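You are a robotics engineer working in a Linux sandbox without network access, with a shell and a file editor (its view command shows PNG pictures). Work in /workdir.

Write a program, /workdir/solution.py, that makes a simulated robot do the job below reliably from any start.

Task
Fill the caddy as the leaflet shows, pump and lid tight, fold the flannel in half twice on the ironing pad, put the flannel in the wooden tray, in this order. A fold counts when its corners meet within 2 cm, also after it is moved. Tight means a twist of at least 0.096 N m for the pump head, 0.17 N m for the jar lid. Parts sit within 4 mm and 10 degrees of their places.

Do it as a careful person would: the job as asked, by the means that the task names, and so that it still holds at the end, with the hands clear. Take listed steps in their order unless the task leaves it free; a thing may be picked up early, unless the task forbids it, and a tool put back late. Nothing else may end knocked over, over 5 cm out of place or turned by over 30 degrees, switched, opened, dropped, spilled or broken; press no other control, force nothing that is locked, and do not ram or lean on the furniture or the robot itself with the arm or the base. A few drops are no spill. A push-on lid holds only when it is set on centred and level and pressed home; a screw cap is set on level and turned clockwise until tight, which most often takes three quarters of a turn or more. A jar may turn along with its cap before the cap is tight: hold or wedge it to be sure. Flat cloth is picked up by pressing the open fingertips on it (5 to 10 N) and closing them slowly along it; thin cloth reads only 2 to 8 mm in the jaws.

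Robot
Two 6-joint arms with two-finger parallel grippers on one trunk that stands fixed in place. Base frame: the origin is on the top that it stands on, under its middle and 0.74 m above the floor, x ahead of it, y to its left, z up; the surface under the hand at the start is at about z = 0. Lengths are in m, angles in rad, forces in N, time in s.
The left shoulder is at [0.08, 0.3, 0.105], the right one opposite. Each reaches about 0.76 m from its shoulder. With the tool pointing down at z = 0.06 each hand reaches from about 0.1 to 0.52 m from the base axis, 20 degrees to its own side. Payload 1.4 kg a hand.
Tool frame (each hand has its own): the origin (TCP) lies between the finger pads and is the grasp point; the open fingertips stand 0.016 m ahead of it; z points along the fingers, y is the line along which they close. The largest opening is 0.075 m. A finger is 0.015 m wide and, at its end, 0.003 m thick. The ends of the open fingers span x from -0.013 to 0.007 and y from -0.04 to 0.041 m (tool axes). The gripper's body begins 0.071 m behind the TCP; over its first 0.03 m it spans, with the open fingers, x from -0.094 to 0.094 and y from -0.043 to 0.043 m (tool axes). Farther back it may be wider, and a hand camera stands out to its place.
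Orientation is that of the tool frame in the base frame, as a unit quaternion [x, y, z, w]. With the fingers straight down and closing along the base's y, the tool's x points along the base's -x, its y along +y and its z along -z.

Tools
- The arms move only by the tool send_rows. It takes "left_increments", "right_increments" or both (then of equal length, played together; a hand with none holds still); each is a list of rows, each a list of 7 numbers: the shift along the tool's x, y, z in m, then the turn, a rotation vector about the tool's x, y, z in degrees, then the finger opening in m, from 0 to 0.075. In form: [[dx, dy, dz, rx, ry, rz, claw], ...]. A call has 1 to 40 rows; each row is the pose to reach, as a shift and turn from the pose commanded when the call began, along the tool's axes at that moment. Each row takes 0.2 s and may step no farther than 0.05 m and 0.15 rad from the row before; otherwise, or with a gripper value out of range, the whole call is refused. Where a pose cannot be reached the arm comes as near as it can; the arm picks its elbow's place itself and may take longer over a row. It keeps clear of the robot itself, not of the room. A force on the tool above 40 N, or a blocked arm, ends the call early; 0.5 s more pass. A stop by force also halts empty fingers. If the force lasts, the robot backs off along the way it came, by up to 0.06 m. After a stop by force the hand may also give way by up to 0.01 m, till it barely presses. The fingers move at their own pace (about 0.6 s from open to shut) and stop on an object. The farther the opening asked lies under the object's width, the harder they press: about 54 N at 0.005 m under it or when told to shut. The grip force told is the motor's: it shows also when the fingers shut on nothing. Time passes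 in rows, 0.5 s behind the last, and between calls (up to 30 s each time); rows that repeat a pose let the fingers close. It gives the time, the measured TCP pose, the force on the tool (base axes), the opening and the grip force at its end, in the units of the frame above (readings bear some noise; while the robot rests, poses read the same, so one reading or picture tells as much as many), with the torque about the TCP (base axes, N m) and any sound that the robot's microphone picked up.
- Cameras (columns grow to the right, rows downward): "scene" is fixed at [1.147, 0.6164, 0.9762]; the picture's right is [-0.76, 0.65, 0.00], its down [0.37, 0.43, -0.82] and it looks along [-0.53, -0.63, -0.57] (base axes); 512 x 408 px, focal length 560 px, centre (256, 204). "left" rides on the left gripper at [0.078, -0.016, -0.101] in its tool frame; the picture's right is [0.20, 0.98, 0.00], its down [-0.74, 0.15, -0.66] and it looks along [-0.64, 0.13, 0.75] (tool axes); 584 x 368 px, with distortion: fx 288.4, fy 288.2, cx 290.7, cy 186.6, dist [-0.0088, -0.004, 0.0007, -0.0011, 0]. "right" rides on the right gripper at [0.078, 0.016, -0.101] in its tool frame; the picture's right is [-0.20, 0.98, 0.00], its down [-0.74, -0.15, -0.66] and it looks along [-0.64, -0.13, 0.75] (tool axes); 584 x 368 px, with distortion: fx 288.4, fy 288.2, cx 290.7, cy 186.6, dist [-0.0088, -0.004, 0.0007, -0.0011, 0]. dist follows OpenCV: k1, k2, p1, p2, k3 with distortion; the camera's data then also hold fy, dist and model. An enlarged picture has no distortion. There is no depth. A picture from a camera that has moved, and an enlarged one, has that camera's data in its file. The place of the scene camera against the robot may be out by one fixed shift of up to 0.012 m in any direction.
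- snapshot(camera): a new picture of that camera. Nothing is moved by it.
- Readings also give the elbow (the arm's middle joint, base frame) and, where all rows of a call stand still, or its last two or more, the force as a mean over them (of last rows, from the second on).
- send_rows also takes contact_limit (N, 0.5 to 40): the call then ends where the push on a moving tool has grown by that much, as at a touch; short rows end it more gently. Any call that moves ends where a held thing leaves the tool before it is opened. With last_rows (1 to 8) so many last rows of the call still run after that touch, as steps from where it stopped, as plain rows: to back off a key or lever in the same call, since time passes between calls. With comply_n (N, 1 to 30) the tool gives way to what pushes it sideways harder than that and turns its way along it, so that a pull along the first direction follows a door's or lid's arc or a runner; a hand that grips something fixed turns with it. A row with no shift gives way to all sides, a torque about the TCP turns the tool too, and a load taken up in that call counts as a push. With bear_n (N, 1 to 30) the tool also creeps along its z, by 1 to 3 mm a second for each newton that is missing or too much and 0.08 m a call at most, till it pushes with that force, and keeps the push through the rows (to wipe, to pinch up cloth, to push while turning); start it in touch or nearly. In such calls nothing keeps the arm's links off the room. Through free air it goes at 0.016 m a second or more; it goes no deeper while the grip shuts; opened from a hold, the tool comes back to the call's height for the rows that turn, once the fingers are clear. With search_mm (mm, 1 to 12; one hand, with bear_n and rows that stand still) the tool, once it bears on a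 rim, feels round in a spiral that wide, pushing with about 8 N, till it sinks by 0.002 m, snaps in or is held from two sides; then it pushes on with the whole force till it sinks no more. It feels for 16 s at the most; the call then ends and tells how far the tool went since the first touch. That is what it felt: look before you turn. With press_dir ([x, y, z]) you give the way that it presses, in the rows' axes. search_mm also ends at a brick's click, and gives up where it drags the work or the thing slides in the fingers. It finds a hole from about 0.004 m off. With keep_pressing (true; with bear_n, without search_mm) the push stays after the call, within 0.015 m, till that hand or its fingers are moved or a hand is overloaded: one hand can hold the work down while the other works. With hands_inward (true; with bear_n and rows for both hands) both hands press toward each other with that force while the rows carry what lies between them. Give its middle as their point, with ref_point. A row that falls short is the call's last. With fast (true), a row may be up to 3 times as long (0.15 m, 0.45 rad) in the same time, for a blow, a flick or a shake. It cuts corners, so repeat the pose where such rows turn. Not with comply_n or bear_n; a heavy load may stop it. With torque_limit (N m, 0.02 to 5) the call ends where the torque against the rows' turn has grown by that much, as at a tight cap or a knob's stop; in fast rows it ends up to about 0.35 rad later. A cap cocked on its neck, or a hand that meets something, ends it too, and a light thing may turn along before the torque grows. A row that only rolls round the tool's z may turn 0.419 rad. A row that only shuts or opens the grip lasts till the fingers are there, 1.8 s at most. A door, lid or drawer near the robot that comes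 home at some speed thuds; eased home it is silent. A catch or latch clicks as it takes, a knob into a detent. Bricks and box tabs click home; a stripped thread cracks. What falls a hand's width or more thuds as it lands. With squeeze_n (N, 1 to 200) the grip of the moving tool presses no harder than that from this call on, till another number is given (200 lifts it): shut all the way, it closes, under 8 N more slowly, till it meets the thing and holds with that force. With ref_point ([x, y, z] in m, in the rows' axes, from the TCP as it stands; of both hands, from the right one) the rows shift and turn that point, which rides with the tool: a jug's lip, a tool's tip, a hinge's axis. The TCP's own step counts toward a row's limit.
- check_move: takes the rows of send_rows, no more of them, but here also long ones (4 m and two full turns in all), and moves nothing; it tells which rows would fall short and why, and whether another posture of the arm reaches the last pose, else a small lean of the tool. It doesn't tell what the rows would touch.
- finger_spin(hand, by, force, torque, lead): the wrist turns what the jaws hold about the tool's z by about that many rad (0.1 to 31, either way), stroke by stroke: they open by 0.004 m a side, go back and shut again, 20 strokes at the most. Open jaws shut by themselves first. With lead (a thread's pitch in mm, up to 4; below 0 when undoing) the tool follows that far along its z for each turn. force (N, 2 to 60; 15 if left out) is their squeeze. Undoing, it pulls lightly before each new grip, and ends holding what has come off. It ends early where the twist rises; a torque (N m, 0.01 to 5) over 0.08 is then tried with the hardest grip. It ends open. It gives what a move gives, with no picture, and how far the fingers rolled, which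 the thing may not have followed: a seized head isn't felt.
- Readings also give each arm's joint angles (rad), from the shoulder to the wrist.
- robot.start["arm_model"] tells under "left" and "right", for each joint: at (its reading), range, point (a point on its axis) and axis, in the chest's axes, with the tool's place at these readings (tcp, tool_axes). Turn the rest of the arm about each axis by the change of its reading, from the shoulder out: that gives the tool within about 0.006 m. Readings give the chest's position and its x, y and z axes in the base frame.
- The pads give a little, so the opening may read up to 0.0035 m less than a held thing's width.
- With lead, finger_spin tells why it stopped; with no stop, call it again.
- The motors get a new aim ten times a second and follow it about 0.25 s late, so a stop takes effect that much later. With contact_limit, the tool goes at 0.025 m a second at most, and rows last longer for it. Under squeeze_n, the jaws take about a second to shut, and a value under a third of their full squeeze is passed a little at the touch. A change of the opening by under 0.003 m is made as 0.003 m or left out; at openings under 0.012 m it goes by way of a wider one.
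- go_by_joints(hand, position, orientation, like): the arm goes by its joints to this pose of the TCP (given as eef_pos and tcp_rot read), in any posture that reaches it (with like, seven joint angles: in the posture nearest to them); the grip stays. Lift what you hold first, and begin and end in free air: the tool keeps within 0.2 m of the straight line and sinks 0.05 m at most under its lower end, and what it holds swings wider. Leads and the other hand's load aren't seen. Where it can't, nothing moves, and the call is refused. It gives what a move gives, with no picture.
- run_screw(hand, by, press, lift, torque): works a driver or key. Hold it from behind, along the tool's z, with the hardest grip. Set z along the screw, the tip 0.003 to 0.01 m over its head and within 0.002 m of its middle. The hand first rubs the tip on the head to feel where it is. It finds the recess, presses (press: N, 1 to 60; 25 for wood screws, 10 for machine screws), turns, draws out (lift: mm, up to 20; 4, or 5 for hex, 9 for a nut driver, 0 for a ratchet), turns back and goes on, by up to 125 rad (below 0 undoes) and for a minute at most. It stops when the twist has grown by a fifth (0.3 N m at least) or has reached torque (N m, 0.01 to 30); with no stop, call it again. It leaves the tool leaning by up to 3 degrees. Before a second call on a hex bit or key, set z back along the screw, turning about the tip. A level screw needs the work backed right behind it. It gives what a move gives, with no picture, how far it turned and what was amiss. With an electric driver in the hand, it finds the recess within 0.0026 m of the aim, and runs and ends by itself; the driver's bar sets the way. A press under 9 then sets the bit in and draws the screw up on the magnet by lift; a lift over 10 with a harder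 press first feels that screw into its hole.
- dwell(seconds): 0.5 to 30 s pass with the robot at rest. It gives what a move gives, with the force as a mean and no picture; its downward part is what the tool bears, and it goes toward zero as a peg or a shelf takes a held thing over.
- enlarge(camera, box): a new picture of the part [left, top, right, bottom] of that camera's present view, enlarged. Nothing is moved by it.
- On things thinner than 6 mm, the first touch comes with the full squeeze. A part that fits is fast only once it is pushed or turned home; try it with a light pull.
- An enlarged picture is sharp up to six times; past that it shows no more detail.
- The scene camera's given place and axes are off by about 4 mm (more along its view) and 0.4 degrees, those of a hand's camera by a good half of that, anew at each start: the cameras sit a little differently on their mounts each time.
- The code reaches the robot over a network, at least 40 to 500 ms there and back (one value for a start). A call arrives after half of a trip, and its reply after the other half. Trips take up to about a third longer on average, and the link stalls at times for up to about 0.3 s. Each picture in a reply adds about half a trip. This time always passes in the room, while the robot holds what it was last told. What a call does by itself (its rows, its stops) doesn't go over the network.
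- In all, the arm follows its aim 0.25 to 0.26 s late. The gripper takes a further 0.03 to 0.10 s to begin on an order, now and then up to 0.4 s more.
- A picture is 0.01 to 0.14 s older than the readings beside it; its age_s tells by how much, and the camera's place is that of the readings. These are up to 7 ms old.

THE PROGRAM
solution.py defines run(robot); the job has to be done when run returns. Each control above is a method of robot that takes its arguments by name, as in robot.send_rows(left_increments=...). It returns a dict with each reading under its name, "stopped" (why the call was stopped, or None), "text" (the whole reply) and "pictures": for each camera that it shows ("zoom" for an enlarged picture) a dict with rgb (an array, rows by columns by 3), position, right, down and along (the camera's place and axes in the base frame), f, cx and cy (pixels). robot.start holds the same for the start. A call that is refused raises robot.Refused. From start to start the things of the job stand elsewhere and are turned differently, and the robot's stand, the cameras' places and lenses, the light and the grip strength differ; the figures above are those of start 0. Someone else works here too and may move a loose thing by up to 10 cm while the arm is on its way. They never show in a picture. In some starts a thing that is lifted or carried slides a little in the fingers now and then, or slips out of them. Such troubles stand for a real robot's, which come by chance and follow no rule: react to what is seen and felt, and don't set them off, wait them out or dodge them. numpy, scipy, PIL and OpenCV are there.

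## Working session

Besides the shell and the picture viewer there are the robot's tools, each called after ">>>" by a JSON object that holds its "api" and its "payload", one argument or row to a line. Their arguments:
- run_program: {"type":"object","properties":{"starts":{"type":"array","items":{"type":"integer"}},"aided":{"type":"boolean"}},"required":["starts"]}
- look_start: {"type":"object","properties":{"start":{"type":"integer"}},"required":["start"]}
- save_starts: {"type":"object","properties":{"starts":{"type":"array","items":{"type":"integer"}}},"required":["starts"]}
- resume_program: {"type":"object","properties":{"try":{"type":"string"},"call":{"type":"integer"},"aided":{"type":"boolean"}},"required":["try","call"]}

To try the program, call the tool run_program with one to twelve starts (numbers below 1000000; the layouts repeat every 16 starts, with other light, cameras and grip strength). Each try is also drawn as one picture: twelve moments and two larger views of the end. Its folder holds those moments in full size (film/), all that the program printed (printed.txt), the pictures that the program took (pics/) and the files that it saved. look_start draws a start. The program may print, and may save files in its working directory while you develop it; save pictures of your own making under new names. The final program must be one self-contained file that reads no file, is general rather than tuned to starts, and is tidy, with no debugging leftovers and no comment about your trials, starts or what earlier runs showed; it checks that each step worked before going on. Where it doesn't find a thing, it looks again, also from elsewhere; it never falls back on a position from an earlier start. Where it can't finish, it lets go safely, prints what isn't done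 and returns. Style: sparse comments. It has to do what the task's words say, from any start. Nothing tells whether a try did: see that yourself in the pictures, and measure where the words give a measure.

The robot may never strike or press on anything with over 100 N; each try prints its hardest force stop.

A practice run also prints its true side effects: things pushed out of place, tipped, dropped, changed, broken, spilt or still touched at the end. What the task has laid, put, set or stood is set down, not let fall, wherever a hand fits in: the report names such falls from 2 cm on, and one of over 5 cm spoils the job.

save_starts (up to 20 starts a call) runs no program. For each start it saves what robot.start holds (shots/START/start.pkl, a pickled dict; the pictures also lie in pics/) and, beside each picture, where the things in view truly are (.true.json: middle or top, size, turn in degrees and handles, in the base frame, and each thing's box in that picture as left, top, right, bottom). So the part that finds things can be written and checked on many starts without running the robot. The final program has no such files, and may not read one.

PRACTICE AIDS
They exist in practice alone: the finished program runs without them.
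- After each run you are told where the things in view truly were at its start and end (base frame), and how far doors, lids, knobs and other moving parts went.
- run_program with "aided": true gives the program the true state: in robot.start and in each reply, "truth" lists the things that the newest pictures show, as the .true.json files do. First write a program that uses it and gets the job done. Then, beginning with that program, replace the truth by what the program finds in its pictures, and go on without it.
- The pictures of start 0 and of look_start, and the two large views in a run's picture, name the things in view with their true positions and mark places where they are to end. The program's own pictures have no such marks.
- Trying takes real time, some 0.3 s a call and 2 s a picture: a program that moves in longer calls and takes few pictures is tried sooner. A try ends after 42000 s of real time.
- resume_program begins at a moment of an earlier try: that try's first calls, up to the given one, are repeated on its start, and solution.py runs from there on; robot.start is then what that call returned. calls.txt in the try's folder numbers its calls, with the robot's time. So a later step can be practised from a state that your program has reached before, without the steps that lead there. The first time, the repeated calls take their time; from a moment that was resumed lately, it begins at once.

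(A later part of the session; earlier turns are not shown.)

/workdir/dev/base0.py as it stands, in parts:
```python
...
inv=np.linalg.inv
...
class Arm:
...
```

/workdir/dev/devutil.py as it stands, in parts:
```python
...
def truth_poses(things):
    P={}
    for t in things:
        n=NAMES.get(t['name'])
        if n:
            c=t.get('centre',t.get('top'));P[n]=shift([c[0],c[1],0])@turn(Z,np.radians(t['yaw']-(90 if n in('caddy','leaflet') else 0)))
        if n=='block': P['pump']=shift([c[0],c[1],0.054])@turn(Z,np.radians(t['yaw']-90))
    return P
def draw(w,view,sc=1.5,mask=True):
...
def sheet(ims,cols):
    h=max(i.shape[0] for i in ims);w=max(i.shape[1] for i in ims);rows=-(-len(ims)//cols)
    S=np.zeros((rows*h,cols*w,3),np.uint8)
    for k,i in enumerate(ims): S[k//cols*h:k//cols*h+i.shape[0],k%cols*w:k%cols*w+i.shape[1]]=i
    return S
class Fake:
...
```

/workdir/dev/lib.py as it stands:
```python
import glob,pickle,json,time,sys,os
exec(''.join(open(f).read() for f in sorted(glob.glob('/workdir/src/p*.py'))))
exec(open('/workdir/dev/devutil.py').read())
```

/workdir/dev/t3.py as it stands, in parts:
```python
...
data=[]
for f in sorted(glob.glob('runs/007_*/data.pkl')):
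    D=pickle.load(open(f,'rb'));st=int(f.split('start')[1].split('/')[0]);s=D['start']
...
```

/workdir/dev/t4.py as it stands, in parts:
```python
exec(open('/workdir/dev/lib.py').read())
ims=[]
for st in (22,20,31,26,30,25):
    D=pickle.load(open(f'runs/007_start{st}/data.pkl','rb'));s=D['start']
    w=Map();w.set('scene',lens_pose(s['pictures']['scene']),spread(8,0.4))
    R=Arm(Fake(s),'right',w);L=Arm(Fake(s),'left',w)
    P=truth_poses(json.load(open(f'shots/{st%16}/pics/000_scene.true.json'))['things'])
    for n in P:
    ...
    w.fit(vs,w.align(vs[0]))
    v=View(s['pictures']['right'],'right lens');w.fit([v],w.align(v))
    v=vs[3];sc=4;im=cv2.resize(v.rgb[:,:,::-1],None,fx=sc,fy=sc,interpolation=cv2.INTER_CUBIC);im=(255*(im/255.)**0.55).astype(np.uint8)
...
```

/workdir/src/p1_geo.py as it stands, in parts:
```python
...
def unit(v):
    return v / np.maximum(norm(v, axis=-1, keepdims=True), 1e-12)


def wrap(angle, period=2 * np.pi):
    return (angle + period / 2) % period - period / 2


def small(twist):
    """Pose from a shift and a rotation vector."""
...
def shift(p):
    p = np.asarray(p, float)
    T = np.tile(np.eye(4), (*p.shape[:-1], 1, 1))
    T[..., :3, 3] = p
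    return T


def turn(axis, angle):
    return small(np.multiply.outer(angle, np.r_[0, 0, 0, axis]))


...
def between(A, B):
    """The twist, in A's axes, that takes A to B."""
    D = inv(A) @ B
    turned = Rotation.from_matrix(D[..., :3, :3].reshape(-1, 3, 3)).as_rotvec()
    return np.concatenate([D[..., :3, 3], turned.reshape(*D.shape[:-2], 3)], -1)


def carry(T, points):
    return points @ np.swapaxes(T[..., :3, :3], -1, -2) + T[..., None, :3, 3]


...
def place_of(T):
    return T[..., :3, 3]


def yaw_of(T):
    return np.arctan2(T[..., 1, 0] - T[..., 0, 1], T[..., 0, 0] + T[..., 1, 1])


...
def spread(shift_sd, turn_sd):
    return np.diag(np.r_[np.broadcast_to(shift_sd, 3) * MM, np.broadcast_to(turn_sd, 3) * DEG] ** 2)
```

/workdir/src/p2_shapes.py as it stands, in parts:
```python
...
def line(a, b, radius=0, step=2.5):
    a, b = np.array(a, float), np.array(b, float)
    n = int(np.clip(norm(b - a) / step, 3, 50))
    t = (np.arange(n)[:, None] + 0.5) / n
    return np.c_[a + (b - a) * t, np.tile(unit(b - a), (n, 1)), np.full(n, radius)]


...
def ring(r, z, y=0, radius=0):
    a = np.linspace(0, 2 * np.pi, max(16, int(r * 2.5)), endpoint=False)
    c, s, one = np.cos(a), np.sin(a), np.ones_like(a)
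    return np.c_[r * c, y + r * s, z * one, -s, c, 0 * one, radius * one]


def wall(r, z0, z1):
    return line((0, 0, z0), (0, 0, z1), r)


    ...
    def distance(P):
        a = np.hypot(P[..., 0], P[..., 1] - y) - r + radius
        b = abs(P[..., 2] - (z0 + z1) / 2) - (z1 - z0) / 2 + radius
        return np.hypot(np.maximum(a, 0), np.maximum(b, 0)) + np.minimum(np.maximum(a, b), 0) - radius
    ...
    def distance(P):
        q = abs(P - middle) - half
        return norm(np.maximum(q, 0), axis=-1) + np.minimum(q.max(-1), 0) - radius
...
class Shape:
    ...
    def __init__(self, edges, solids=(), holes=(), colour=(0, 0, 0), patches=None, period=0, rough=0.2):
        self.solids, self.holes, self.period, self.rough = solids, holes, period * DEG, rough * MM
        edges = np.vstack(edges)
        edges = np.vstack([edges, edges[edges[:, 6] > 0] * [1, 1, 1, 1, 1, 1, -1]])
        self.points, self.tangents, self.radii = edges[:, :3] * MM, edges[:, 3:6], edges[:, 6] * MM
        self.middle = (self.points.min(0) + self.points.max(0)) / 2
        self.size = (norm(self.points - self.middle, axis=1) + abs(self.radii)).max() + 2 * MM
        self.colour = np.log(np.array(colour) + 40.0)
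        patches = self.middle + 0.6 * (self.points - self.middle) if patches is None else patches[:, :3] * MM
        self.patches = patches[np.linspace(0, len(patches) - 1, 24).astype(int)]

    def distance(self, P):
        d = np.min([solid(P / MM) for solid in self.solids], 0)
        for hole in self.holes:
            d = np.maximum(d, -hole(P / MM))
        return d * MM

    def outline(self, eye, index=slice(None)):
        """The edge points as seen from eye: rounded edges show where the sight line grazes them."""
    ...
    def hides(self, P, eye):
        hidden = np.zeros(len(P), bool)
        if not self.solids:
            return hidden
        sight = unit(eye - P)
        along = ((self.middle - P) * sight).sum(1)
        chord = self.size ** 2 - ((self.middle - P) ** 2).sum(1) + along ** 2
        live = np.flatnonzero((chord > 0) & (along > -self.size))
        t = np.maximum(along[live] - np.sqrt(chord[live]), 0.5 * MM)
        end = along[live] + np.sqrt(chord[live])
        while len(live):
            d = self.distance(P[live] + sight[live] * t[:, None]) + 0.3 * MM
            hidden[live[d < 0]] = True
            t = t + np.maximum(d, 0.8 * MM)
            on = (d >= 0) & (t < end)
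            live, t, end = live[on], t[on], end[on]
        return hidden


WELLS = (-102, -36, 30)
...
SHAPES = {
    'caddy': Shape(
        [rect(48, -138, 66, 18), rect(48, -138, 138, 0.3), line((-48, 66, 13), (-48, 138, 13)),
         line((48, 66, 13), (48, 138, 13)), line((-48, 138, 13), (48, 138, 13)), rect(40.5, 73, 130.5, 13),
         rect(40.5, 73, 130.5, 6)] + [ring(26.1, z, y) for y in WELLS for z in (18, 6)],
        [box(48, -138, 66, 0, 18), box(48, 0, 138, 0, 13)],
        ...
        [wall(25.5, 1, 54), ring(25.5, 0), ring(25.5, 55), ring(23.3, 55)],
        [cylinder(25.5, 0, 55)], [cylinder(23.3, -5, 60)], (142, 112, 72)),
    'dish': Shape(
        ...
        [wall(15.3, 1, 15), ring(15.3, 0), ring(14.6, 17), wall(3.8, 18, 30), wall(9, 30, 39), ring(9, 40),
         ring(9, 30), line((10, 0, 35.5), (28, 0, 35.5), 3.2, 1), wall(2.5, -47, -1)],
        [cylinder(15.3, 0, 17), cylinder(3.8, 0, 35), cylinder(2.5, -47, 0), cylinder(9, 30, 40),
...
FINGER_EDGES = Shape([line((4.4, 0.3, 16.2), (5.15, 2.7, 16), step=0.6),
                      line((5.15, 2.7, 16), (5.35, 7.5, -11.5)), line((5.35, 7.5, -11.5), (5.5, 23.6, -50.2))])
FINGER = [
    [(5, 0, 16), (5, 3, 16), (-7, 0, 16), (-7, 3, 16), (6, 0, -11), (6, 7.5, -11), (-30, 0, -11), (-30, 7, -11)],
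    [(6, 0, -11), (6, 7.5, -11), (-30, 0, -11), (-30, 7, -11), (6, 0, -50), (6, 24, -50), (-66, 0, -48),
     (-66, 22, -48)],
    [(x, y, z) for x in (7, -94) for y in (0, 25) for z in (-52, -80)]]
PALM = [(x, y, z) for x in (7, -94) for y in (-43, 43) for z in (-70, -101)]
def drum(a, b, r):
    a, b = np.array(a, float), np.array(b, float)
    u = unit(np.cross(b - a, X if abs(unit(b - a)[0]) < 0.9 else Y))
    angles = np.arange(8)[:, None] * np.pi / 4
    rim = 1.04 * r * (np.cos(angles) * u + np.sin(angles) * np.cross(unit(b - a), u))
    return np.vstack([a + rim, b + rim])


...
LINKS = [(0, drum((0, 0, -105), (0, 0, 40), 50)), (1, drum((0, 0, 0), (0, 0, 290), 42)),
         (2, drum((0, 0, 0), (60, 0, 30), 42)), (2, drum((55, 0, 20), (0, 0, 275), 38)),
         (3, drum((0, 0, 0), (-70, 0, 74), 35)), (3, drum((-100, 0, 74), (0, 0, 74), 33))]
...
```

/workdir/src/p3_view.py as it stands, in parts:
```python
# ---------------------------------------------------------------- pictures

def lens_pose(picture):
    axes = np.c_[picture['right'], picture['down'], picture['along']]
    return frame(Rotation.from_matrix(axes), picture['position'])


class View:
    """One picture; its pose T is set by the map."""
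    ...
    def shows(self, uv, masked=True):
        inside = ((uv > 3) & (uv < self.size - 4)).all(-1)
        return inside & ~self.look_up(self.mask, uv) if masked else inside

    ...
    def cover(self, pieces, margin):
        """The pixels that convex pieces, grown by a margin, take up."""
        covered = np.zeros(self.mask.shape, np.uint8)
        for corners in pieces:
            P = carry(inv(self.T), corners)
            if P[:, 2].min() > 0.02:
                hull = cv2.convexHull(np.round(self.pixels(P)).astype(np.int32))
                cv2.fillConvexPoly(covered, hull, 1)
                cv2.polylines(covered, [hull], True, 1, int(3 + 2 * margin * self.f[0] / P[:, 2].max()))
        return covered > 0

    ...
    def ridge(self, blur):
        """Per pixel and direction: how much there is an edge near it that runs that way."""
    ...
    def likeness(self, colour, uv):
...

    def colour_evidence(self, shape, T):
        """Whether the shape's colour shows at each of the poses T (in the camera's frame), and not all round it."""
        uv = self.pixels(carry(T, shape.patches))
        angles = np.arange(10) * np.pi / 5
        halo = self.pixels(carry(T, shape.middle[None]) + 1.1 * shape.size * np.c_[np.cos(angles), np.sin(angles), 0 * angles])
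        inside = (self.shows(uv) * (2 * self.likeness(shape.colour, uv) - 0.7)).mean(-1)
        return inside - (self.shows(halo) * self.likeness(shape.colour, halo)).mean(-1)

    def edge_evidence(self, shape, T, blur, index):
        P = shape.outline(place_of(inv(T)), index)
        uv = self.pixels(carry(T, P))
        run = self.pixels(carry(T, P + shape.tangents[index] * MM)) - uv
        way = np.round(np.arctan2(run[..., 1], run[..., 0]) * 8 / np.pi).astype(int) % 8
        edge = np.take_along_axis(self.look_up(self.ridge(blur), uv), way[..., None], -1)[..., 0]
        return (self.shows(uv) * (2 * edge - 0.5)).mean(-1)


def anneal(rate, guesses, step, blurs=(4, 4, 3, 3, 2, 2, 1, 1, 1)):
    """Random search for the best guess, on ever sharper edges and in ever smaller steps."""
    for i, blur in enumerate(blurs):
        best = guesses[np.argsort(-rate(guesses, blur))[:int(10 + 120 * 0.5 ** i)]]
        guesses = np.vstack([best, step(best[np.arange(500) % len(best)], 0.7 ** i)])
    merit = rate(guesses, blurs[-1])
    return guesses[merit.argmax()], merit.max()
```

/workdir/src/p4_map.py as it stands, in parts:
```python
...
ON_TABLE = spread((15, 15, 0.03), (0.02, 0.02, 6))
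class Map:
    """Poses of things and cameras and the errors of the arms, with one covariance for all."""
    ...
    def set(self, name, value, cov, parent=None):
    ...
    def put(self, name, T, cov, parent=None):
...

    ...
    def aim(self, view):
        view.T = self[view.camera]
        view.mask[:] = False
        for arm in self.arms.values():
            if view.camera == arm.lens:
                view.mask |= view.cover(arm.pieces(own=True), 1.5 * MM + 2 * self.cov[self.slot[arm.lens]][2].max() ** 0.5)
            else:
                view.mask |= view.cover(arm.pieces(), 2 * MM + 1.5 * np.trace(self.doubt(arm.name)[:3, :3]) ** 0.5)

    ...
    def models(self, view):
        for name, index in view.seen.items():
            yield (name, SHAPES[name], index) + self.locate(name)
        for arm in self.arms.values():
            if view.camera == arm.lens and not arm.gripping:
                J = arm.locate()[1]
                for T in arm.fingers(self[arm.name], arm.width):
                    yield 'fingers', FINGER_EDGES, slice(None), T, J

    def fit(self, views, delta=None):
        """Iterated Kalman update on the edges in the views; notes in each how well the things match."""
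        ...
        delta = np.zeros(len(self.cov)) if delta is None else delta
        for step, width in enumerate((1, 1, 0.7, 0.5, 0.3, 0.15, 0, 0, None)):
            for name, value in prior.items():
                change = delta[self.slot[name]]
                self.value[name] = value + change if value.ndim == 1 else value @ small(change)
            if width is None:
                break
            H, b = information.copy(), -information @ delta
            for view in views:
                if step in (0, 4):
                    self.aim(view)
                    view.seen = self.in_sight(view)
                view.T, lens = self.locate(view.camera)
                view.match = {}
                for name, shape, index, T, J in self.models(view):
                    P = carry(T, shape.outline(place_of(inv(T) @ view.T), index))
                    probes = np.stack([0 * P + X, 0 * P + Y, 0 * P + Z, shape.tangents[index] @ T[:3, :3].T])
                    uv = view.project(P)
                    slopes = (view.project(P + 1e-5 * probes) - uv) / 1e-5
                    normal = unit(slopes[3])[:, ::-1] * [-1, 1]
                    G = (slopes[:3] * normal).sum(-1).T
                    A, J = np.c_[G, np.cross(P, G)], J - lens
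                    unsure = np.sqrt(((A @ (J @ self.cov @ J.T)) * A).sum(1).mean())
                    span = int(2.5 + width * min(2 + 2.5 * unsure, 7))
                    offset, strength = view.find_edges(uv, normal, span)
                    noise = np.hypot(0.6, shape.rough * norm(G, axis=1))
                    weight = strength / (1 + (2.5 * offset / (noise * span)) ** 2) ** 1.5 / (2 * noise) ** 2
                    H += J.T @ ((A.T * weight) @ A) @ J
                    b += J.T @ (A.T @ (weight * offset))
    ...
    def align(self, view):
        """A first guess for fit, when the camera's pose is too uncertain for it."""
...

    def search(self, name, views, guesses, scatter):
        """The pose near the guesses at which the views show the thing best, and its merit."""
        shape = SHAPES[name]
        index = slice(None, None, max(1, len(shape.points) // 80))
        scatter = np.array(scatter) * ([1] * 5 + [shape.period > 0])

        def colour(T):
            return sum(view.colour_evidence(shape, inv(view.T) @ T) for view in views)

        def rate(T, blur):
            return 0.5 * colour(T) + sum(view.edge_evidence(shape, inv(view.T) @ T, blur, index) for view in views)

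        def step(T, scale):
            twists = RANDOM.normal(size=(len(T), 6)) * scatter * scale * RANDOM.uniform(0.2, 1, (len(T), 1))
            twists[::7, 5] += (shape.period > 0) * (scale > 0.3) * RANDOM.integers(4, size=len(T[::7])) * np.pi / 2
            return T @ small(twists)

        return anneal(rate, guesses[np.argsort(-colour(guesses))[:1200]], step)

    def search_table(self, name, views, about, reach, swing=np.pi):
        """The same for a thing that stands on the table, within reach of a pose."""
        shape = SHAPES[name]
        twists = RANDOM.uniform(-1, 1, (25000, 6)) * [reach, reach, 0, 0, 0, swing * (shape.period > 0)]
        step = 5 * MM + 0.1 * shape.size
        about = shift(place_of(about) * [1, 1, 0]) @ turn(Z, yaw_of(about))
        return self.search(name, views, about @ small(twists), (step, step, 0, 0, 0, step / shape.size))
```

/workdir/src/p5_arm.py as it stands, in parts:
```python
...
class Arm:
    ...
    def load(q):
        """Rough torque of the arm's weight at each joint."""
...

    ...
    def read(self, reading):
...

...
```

View /workdir/dev/v.png

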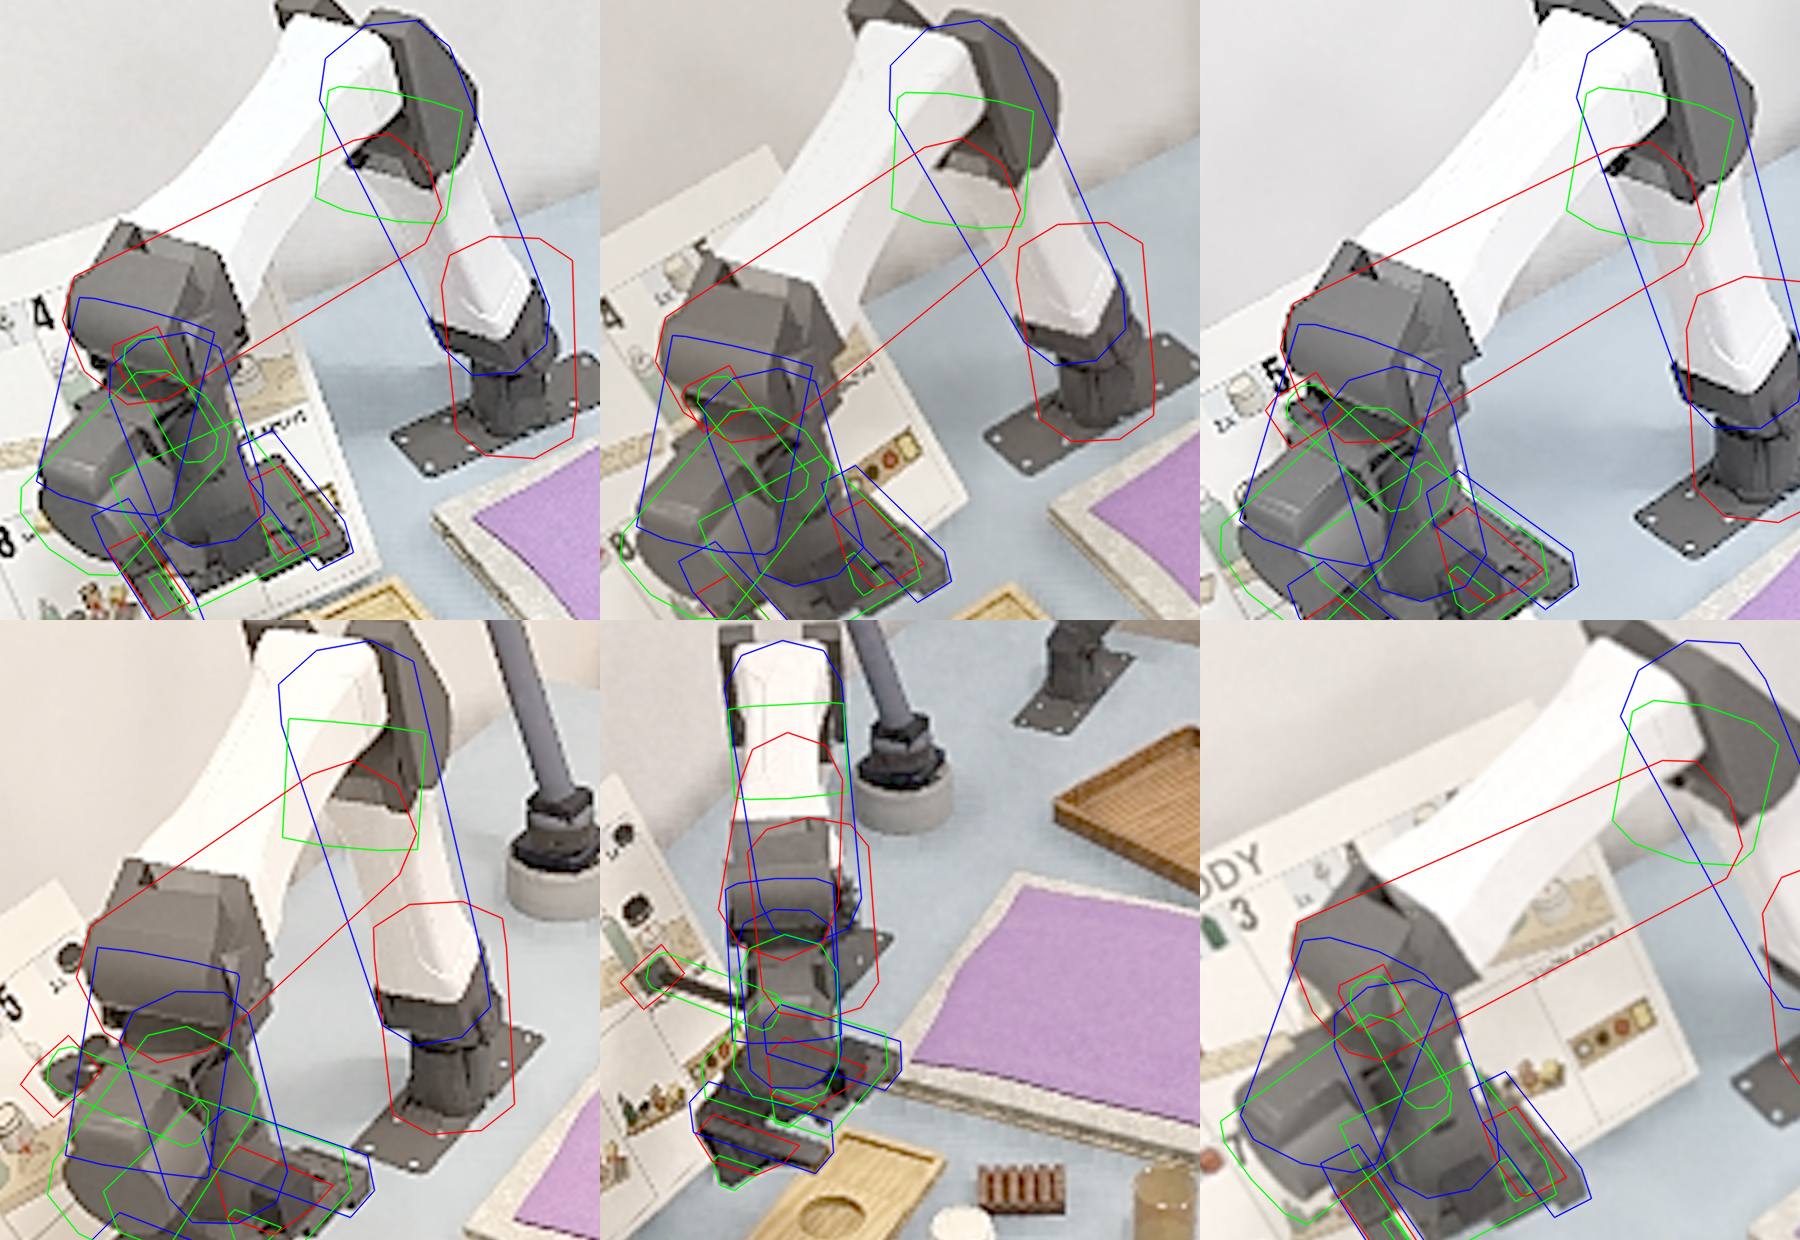

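```bash
cd /workdir; python3 - <<'E'
def sub(p,*pairs):
    s=open(p).read()
    for a,b in pairs:
        assert a in s,a;s=s.replace(a,b)
    open(p,'w').write(s)
sub('src/p2_shapes.py',
("(2, drum((0, 0, 0), (60, 0, 30), 42)), (2, drum((55, 0, 20), (0, 0, 275), 38)),","(2, drum((30, 0, -10), (-80, 0, 20), 45)), (2, drum((-58, 0, 15), (3, 0, 285), 40)),"),
("    [(x, y, z) for x in (7, -94) for y in (0, 25) for z in (-52, -80)]]","    [(x, y, z) for x, inner in ((7, 0), (-70, 2), (-94, 8)) for y in (inner, 25) for z in (-53, -80)]]"),
("(-66, 0, -48),\n     (-66, 22, -48)]","(-68, 2, -51),\n     (-68, 22, -51)]"),
("line((5.35, 7.5, -11.5), (5.5, 23.6, -50.2))])","line((5.35, 7.5, -11.5), (5.5, 23.6, -50.2)),\n                      line((-6.2, 0.1, 15.2), (-24.75, 0.45, -5.5)), line((-24.75, 0.45, -5.5), (-50, 2.4, -33.3))])"),
("line((10, 0, 35.5), (28, 0, 35.5), 3.2, 1), wall(2.5, -47, -1)]","wall(2.5, -47, -1), line((10, 0, 35.5), (28, 0, 35.5), 3.2, 1)]"),
("24).astype(int)]\n","24).astype(int)]\n        self.facings = {}\n"),
("        return hidden\n\n\nWELLS",'''        return hidden

    def facing(self, eyes):
        """For each eye, roughly which edge points the thing itself doesn't hide."""
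        sight = unit(eyes - self.middle)
        bins = np.round(np.c_[np.arctan2(sight[:, 1], sight[:, 0]), np.arcsin(sight[:, 2])] / 0.3).astype(int)
        keys, which = np.unique(bins @ [1, 100], return_index=True, return_inverse=True)[1:]
        for a, e in bins[keys].tolist():
            if (a, e) not in self.facings:
                eye = self.middle + (turn(Z, 0.3 * a) @ turn(Y, -0.3 * e))[:3, 0]
                self.facings[a, e] = ~self.hides(self.outline(eye), eye)
        return np.array([self.facings[a, e] for a, e in bins[keys].tolist()])[which]


WELLS'''))
sub('src/p3_view.py',
("        P = shape.outline(place_of(inv(T)), index)\n","        eyes = place_of(inv(T))\n        P, facing = shape.outline(eyes, index), shape.facing(eyes)[:, index]\n"),
("return (self.shows(uv) * (2 * edge - 0.5)).mean(-1)","return (facing * self.shows(uv) * (2 * edge - 0.6)).sum(-1) / (facing.sum(-1) + 1)"))
sub('src/p4_map.py',
("1.5 * np.trace","0.8 * np.trace"),
("if view.camera == arm.lens and not arm.gripping:","if view.camera == arm.lens and not arm.gripping and arm.width > 0.045:"),
("""    def search(self, name, views, guesses, scatter):""","""    def overlap(self, name, T):
        \"\"\"Whether the thing, at each of the poses, would be inside another one.\"\"\"
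        P, inside = carry(T, SHAPES[name].patches[::2]), np.zeros(len(T), bool)
        for other in self.things:
            To, shape = self[other], SHAPES[other]
            if name not in (other, self.parent[other]):
                near = norm(place_of(T) - place_of(To), axis=1) < 1.5 * (shape.size + SHAPES[name].size)
                inside[near] |= (shape.distance(carry(inv(To), P[near])) < -MM).any(-1)
        return inside

    def search(self, name, views, guesses, scatter, index=None):"""),
("        index = slice(None, None, max(1, len(shape.points) // 80))\n","        index = slice(None, None, max(1, len(shape.points) // 100)) if index is None else index\n"),
("return sum(view.colour_evidence(shape, inv(view.T) @ T) for view in views)","return sum(view.colour_evidence(shape, inv(view.T) @ T) for view in views) - 4 * self.overlap(name, T)"),
("return 0.5 * colour(T) +","return 0.7 * colour(T) +"))
E
cat > dev/t1.py <<'E'
exec(open('/workdir/dev/lib.py').read())
ims=[]
for f in sorted(glob.glob('runs/007_*/data.pkl')):
    D=pickle.load(open(f,'rb'));st=int(f.split('start')[1].split('/')[0]);s=D['start'];t0=time.time()
    w=Map();w.set('scene',lens_pose(s['pictures']['scene']),spread(8,0.4))
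    R=Arm(Fake(s),'right',w);L=Arm(Fake(s),'left',w)
    P=truth_poses(json.load(open(f'shots/{st%16}/pics/000_scene.true.json'))['things'])
    vs=[View(s['pictures']['scene'],'scene')]+[View(D[k],'scene') for k in ('parts','pad','tray')]
    for v in vs: w.aim(v)
    out=[]
    v=View(s['pictures']['right'],'right lens')
    for n in 'caddy pad tray leaflet bottle lid dish rest holder tealight jar soap block shade'.split():
        if n not in P: continue
        if n in('caddy','tray'): T,m=w.search_table(n,vs[:1],shift([.25,-.3,0]),0.65)
        elif n=='pad': T,m=w.search_table(n,vs[:1],P[n],0.06)
        elif n=='leaflet': T,m=w.search_table(n,vs[:1],w['caddy']@shift([-.2,0,0]),0.16,.4)
        else: T,m=w.search_table(n,vs[:2],w['caddy']@shift([.1,0,0]),.35)
        if n=='caddy': T,m=w.search(n,vs[:2],T@turn(Z,np.pi*(np.arange(200)%2))@small(RANDOM.normal(size=(200,6))*[.003,.003,0,0,0,.01]),(.004,.004,0,0,0,.02))
        w.set(n,T,ON_TABLE);e=norm(place_of(T)-place_of(P[n]))*1000;a=wrap(yaw_of(T)-yaw_of(P[n]),SHAPES[n].period or 1e-9)/DEG
        out.append(f'{n} {m:.2f}'+(f' !{e:.0f},{a:.0f}' if e>32 or abs(a)>8 else ''))
        if n=='caddy':
            w.fit(vs[:2]);w.fit([v]+vs[1:2],w.align(v));out.append('[%.2f %.2f]'%(v.match['caddy'].mean(),v.match['fingers'].mean()))
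    w.put('pump',w['block']@shift(.054*Z),spread(.7,(.3,.3,6)));w.fit(vs+[v])
    T,m=w.search('pump',[vs[1],v],w['pump']@turn(Z,np.arange(0,6.28,.02)),(0,0,0,0,0,.1),np.flatnonzero(abs(SHAPES['pump'].radii)==.0032));w.set('pump',T,spread(1,(.3,.3,6)))
    out.append('pump %.2f %.0f'%(m,wrap(yaw_of(T)-yaw_of(P['pump']))/DEG))
    w.fit(vs+[v]);ims.append(draw(w,v,1))
    print(st,round(time.time()-t0,1),' '.join(out))
cv2.imwrite('dev/v.png',sheet(ims,3))
E
python3 dev/t1.py
```

```text
17 18.7 caddy 2.64 [0.89 0.96] pad 1.32 tray 1.79 leaflet 0.90 bottle 1.90 lid 2.51 dish 2.04 rest 2.20 holder 2.32 tealight 1.92 jar 2.27 soap 2.61 block 1.73 shade 1.69 pump -0.03 141
18 18.0 caddy 2.04 [0.93 1.00] pad 1.26 tray 0.45 !690,9 leaflet 0.25 !193,164 bottle 0.64 lid 2.31 dish 1.84 rest 2.00 holder 1.27 tealight 0.13 !449,0 jar 1.72 soap 2.26 block 1.15 !38,22 shade 1.26 pump 0.02 72
20 17.1 caddy 2.66 [0.93 0.98] pad 1.29 tray 1.86 leaflet 0.83 bottle 2.50 lid 3.54 dish 2.78 rest 2.18 holder 3.29 tealight 3.15 jar 2.86 soap 3.48 block 2.36 shade 1.80 pump 0.89 -96
22 16.0 caddy 2.81 [0.92 1.00] pad 1.35 tray 1.88 leaflet 0.83 bottle 2.74 lid 3.67 dish 2.97 rest 2.44 holder 3.29 tealight 3.56 jar 2.54 soap 3.15 block 2.40 shade 2.51 pump -0.05 -56
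25 16.7 caddy 2.96 [0.90 0.96] pad 1.38 tray 1.89 leaflet 0.82 bottle 2.18 lid 3.57 dish 2.68 rest 2.63 holder 3.11 tealight 3.19 jar 2.68 soap 3.46 block 1.78 shade 1.00 !299,-0 pump 0.57 -119
26 16.4 caddy 2.72 [0.94 1.00] pad 1.12 tray 1.84 leaflet 0.59 bottle 2.42 lid 3.21 dish 2.54 rest 2.44 holder 3.30 tealight 3.23 jar 1.64 soap 3.26 block 2.19 shade 2.44 pump -0.01 -70
28 17.2 caddy 2.65 [0.89 1.00] pad 1.17 tray 1.84 leaflet 0.72 bottle 2.34 lid 3.46 dish 3.21 rest 2.13 holder 3.09 tealight 3.17 jar 2.74 soap 3.22 block 2.15 !11,-20 shade 2.83 pump 0.33 83
30 16.4 caddy 2.17 !20,177 [0.54 0.89] pad 1.25 tray 1.87 leaflet 0.25 !523,168 bottle 2.58 lid 1.77 dish 0.81 !232,50 rest 2.50 holder 0.96 !95,0 tealight 2.26 jar 2.26 soap 1.12 !276,81 block 1.55 !5,34 shade 1.32 !347,-0 pump 1.37 -86
31 16.5 caddy 2.74 [0.89 1.00] pad 1.30 tray 1.81 leaflet 0.73 bottle 2.03 lid 3.12 dish 2.62 rest 2.60 holder 2.68 tealight 2.78 jar 2.34 soap 2.65 block 1.87 shade 1.81 pump 0.24 -121
```

```bash
cd /workdir; cat > dev/t5.py <<'E'
exec(open('/workdir/dev/lib.py').read())
ims=[]
for st,n in ((30,'caddy'),(28,'block'),(18,'block'),(25,'shade'),(18,'leaflet'),(18,'tealight')):
    D=pickle.load(open(f'runs/007_start{st}/data.pkl','rb'));s=D['start']
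    w=Map();w.set('scene',lens_pose(s['pictures']['scene']),spread(8,0.4))
    R=Arm(Fake(s),'right',w);L=Arm(Fake(s),'left',w)
    P=truth_poses(json.load(open(f'shots/{st%16}/pics/000_scene.true.json'))['things'])
    for k in P: w.set(k,P[k],spread((1,1,.03),(.02,.02,1)) if k!='pump' else spread(1,(.02,.02,3)))
    vs=[View(s['pictures']['scene'],'scene'),View(D['parts'],'scene')]
    w.fit(vs,w.align(vs[1]))
    v=View(s['pictures']['right'],'right lens');w.fit([v]+vs,w.align(v))
    T0=w[n];sh=SHAPES[n];w.things.remove(n)
    if n=='block': w.things.remove('pump')
    for k in range(3):
        T,m=w.search_table(n,vs,T0,.3 if sh.size<.1 else .05)
        Ts=np.array([T0,T,T0@turn(Z,np.pi)]);idx=slice(None,None,max(1,len(sh.points)//100))
        print(st,n,(between(T0,T)*[1e3,1e3,1e3,57,57,57]).round()[[0,1,5]],'col',[x.colour_evidence(sh,inv(x.T)@Ts).round(2) for x in vs],'edge',[x.edge_evidence(sh,inv(x.T)@Ts,1,idx).round(2) for x in vs],w.overlap(n,Ts))
    if st in (30,28): ims+=[np.clip(vs[1].ridge(b)[...,[1,4,7]]*255,0,255).astype(np.uint8) for b in (1,4)]
cv2.imwrite('dev/v.png',sheet(ims,2))
E
python3 dev/t5.py
```

```text
30 caddy [  0.  -8. 178.] col [array([0.62, 0.85, 0.83]), array([0.59, 0.85, 0.8 ])] edge [array([0.69, 0.62, 0.57]), array([0.75, 0.42, 0.22])] [False False False]
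30 caddy [  0.  -8. 178.] col [array([0.62, 0.86, 0.83]), array([0.59, 0.88, 0.8 ])] edge [array([0.69, 0.62, 0.57]), array([0.75, 0.39, 0.22])] [False False False]
30 caddy [  0.  -8. 178.] col [array([0.62, 0.86, 0.83]), array([0.59, 0.85, 0.8 ])] edge [array([0.69, 0.63, 0.57]), array([0.75, 0.4 , 0.22])] [False False False]
28 block [  4. -10. 159.] col [array([0.88, 1.08, 0.88]), array([0.81, 1.06, 0.83])] edge [array([0.42, 0.36, 0.42]), array([0.56, 0.32, 0.56])] [False False False]
28 block [  3. -10. 159.] col [array([0.88, 1.08, 0.88]), array([0.81, 1.05, 0.83])] edge [array([0.42, 0.37, 0.42]), array([0.56, 0.31, 0.56])] [False False False]
28 block [ 4. -9. 72.] col [array([0.88, 1.1 , 0.88]), array([0.81, 1.08, 0.83])] edge [array([0.42, 0.37, 0.42]), array([0.56, 0.27, 0.56])] [False False False]
18 block [  87. -118.  132.] col [array([0.32, 0.82, 0.28]), array([0.37, 0.7 , 0.39])] edge [array([0.45, 0.68, 0.45]), array([0.51, 0.45, 0.51])] [False False False]
18 block [  87. -118.  132.] col [array([0.32, 0.82, 0.28]), array([0.37, 0.7 , 0.39])] edge [array([0.45, 0.68, 0.45]), array([0.51, 0.45, 0.51])] [False False False]
18 block [  87. -118.  132.] col [array([0.32, 0.82, 0.28]), array([0.37, 0.7 , 0.39])] edge [array([0.45, 0.68, 0.45]), array([0.51, 0.46, 0.51])] [False False False]
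25 shade [-259.  149.   -0.] col [array([-0.06,  0.55, -0.05]), array([-0.  ,  0.5 ,  0.03])] edge [array([0.82, 0.34, 0.84]), array([0.8 , 0.21, 0.8 ])] [False False False]
25 shade [-259.  149.   -0.] col [array([-0.06,  0.55, -0.05]), array([-0.  ,  0.5 ,  0.03])] edge [array([0.82, 0.34, 0.84]), array([0.8 , 0.22, 0.8 ])] [False False False]
25 shade [-259.  149.   -0.] col [array([-0.06,  0.55, -0.05]), array([-0.  ,  0.5 ,  0.03])] edge [array([0.82, 0.34, 0.84]), array([0.8 , 0.21, 0.8 ])] [False False False]
18 leaflet [ 98.  37. 147.] col [array([-0.23,  0.32, -0.17]), array([0.01, 0.11, 0.  ])] edge [array([0.22, 0.02, 0.02]), array([ 0.07, -0.02,  0.  ])] [False False False]
18 leaflet [-17.  87. -24.] col [array([-0.23,  0.06, -0.17]), array([0.01, 0.13, 0.  ])] edge [array([0.22, 0.08, 0.02]), array([0.07, 0.04, 0.  ])] [False False False]
18 leaflet [-20.  85. -23.] col [array([-0.23,  0.08, -0.17]), array([0.01, 0.13, 0.  ])] edge [array([0.22, 0.08, 0.02]), array([0.07, 0.02, 0.  ])] [False False False]
18 tealight [-90.  14.  -0.] col [array([-0.03, -0.13, -0.04]), array([ 0.06, -0.13,  0.03])] edge [array([ 0.01,  0.48, -0.02]), array([-0.  ,  0.17, -0.02])] [False False False]
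18 tealight [-94.  16.  -0.] col [array([-0.03, -0.15, -0.04]), array([ 0.06, -0.27,  0.03])] edge [array([ 0.01,  0.5 , -0.02]), array([-0.  ,  0.26, -0.02])] [False False False]
18 tealight [-93.  16.  -0.] col [array([-0.03, -0.15, -0.04]), array([ 0.06, -0.27,  0.03])] edge [array([ 0.01,  0.48, -0.02]), array([-0.  ,  0.27, -0.02])] [False False False]
```

View /workdir/dev/v.png

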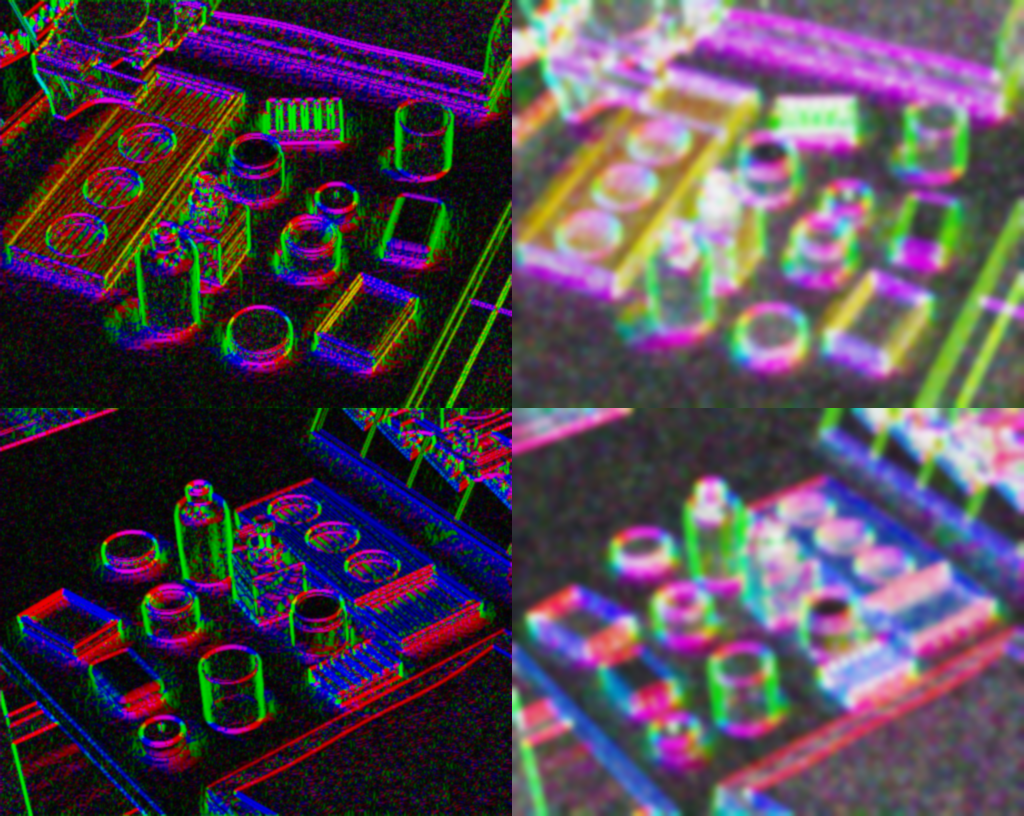

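```bash
cd /workdir; cat > dev/sub.py <<'E'
def sub(p,*pairs):
    s=open(p).read()
    for a,b in pairs:
        assert s.count(a)==1,(s.count(a),a);s=s.replace(a,b)
    open(p,'w').write(s)
def cut(p,a,b,new):
    s=open(p).read();i=s.index(a);j=s.index(b,i+1) if b else len(s)
    open(p,'w').write(s[:i]+new+s[j:])
E
python3 - <<'E'
import sys;sys.path.insert(0,'dev')
from sub import *
sub('src/p2_shapes.py',
("""    def distance(self, P):
        d = np.min([solid(P / MM) for solid in self.solids], 0)
        for hole in self.holes:""","""    def distance(self, P, hollow=True):
        d = np.min([solid(P / MM) for solid in self.solids], 0)
        for hole in self.holes if hollow else ():"""),
("(142, 112, 72))","(145, 117, 78), np.vstack([ring(23, 12), ring(23, 40)]))"),
("patches[np.linspace(0, len(patches) - 1, 24).astype(int)]","patches[np.linspace(0, len(patches) - 1, 18).astype(int)]"))
sub('src/p3_view.py',
("        inside = (self.shows(uv) * (2 * self.likeness(shape.colour, uv) - 0.7)).mean(-1)\n        return inside - (self","        inside = self.average(2 * self.likeness(shape.colour, uv) - 0.6, uv, np.ones(uv.shape[:-1]))\n        return inside - 0.7 * (self"),
("return (facing * self.shows(uv) * (2 * edge - 0.6)).sum(-1) / (facing.sum(-1) + 1)","return self.average(2 * edge - 0.6, uv, facing)"),
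("    def colour_evidence(","""    def average(self, values, uv, weights):
        shown = weights * self.shows(uv)
        return (values * shown).sum(-1) / (0.6 * shown.sum(-1) + 0.4 * weights.sum(-1) + 1e-9)

    def colour_evidence("""))
sub('src/p4_map.py',
("shape.distance(carry(inv(To), P[near])) < -MM","shape.distance(carry(inv(To), P[near]), False) < -MM"),
("""        def colour(T):
            return sum(view.colour_evidence(shape, inv(view.T) @ T) for view in views) - 4 * self.overlap(name, T)

        def rate(T, blur):
            return 0.7 * colour(T) + sum(view.edge_evidence(shape, inv(view.T) @ T, blur, index) for view in views)
""","""        for view in views:
            self.aim(view)
            view.mask |= view.cover([carry(self[other], SHAPES[other].outline(place_of(inv(self[other]) @ view.T)))
                                     for other in self.things if SHAPES[other].size < 0.1
                                     and other not in (name, self.parent.get(name)) and self.parent[other] != name], -MM)

        def colour(T, cap):
            return sum(np.minimum(view.colour_evidence(shape, inv(view.T) @ T), cap) for view in views)

        def rate(T, blur):
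            edges = sum(view.edge_evidence(shape, inv(view.T) @ T, blur, index) for view in views)
            return edges + colour(T, 0.12 * blur + 0.1) - 2 * (T[:, 2, 3] < MM) * self.overlap(name, T)
"""),
("        return anneal(rate, guesses[np.argsort(-colour(guesses))[:1200]], step)","        guesses = guesses[np.argsort(-colour(guesses, 1))[:3000]]\n        return anneal(rate, guesses[np.argsort(self.overlap(name, guesses), kind='stable')[:900]], step)"),
("(25000, 6)","(15000, 6)"))
sub('src/p3_view.py',("int(3 + 2 * margin * self.f[0] / P[:, 2].max()))","max(1, int(3 + 2 * margin * self.f[0] / P[:, 2].max())))"),
("best[np.arange(500) % len(best)]","best[np.arange(300) % len(best)]"),("10 + 120 * 0.5 ** i","8 + 90 * 0.55 ** i"))
sub('dev/t1.py',("else: T,m=w.search_table(n,vs[:2]","else: T,m=w.search_table(n,vs[1:2]"),("abs(SHAPES['pump'].radii)==.0032","abs(abs(SHAPES['pump'].radii)-.0032)<1e-6"),("w.search(n,vs[:2],T@","w.search(n,vs[1:2],T@"),
("w.put('pump',w['block']@shift(.054*Z),spread(.7,(.3,.3,6)))","w.put('pump',w['block']@shift(.054*Z),spread(.7,(.3,.3,6)),'block')"),("w.set('pump',T,spread(1,(.3,.3,6)))","w.put('pump',T,spread(1,(.3,.3,6)),'block')"))
E
python3 dev/t1.py
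```

```text
17 8.8 caddy 1.05 [0.88 0.96] pad 0.99 tray 1.26 leaflet 0.97 bottle 0.96 lid 1.27 dish 1.04 rest 1.17 holder 1.12 tealight 1.06 jar 0.92 soap 1.22 block 0.93 shade 0.92 pump 0.52 17
18 7.5 caddy 1.06 [0.93 1.00] pad 0.96 tray 0.96 leaflet 0.36 !74,-23 bottle 0.95 lid 1.18 dish 1.09 rest 1.22 holder 1.04 tealight 0.26 jar 0.97 soap 1.18 block 0.79 shade 0.91 pump 0.21 44
20 6.9 caddy 1.00 [0.93 0.98] pad 0.96 tray 1.29 leaflet 0.95 bottle 0.99 lid 1.26 dish 1.07 rest 1.15 holder 1.12 tealight 1.04 jar 0.95 soap 1.18 block 0.93 shade 0.95 pump 1.21 -1
22 6.8 caddy 1.07 [0.92 1.00] pad 1.07 tray 1.30 leaflet 1.04 bottle 1.08 lid 1.21 dish 1.06 rest 1.20 holder 1.13 tealight 1.05 jar 0.88 soap 1.16 block 0.99 shade 0.91 pump 1.40 -1
25 7.0 caddy 1.06 [0.90 0.96] pad 0.97 tray 1.26 leaflet 0.98 bottle 0.93 lid 1.29 dish 1.00 rest 1.16 holder 1.04 tealight 1.10 jar 0.99 soap 1.23 block 0.92 shade 1.04 pump 1.04 3
26 7.0 caddy 1.11 [0.94 1.00] pad 1.12 tray 1.28 leaflet 0.89 bottle 0.99 lid 1.28 dish 1.12 rest 1.17 holder 1.13 tealight 0.98 jar 0.79 soap 1.15 block 1.00 shade 0.90 pump 0.03 -101
28 7.2 caddy 1.03 [0.90 1.00] pad 0.94 tray 1.22 leaflet 0.91 bottle 1.14 lid 1.17 dish 1.18 rest 1.20 holder 1.05 tealight 0.97 jar 0.93 soap 1.12 block 0.82 shade 0.99 pump 0.46 67
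30 7.0 caddy 1.00 [0.93 0.88] pad 0.98 tray 1.30 leaflet 0.99 bottle 1.05 lid 1.17 dish 1.12 rest 1.18 holder 1.10 tealight 1.03 jar 0.89 soap 1.19 block 0.97 shade 0.93 pump 0.20 -59
31 7.3 caddy 1.05 [0.90 1.00] pad 0.97 tray 1.29 leaflet 0.85 bottle 1.00 lid 1.24 dish 1.12 rest 1.22 holder 1.15 tealight 1.05 jar 0.92 soap 1.14 block 1.02 shade 1.03 pump 0.59 -60
```

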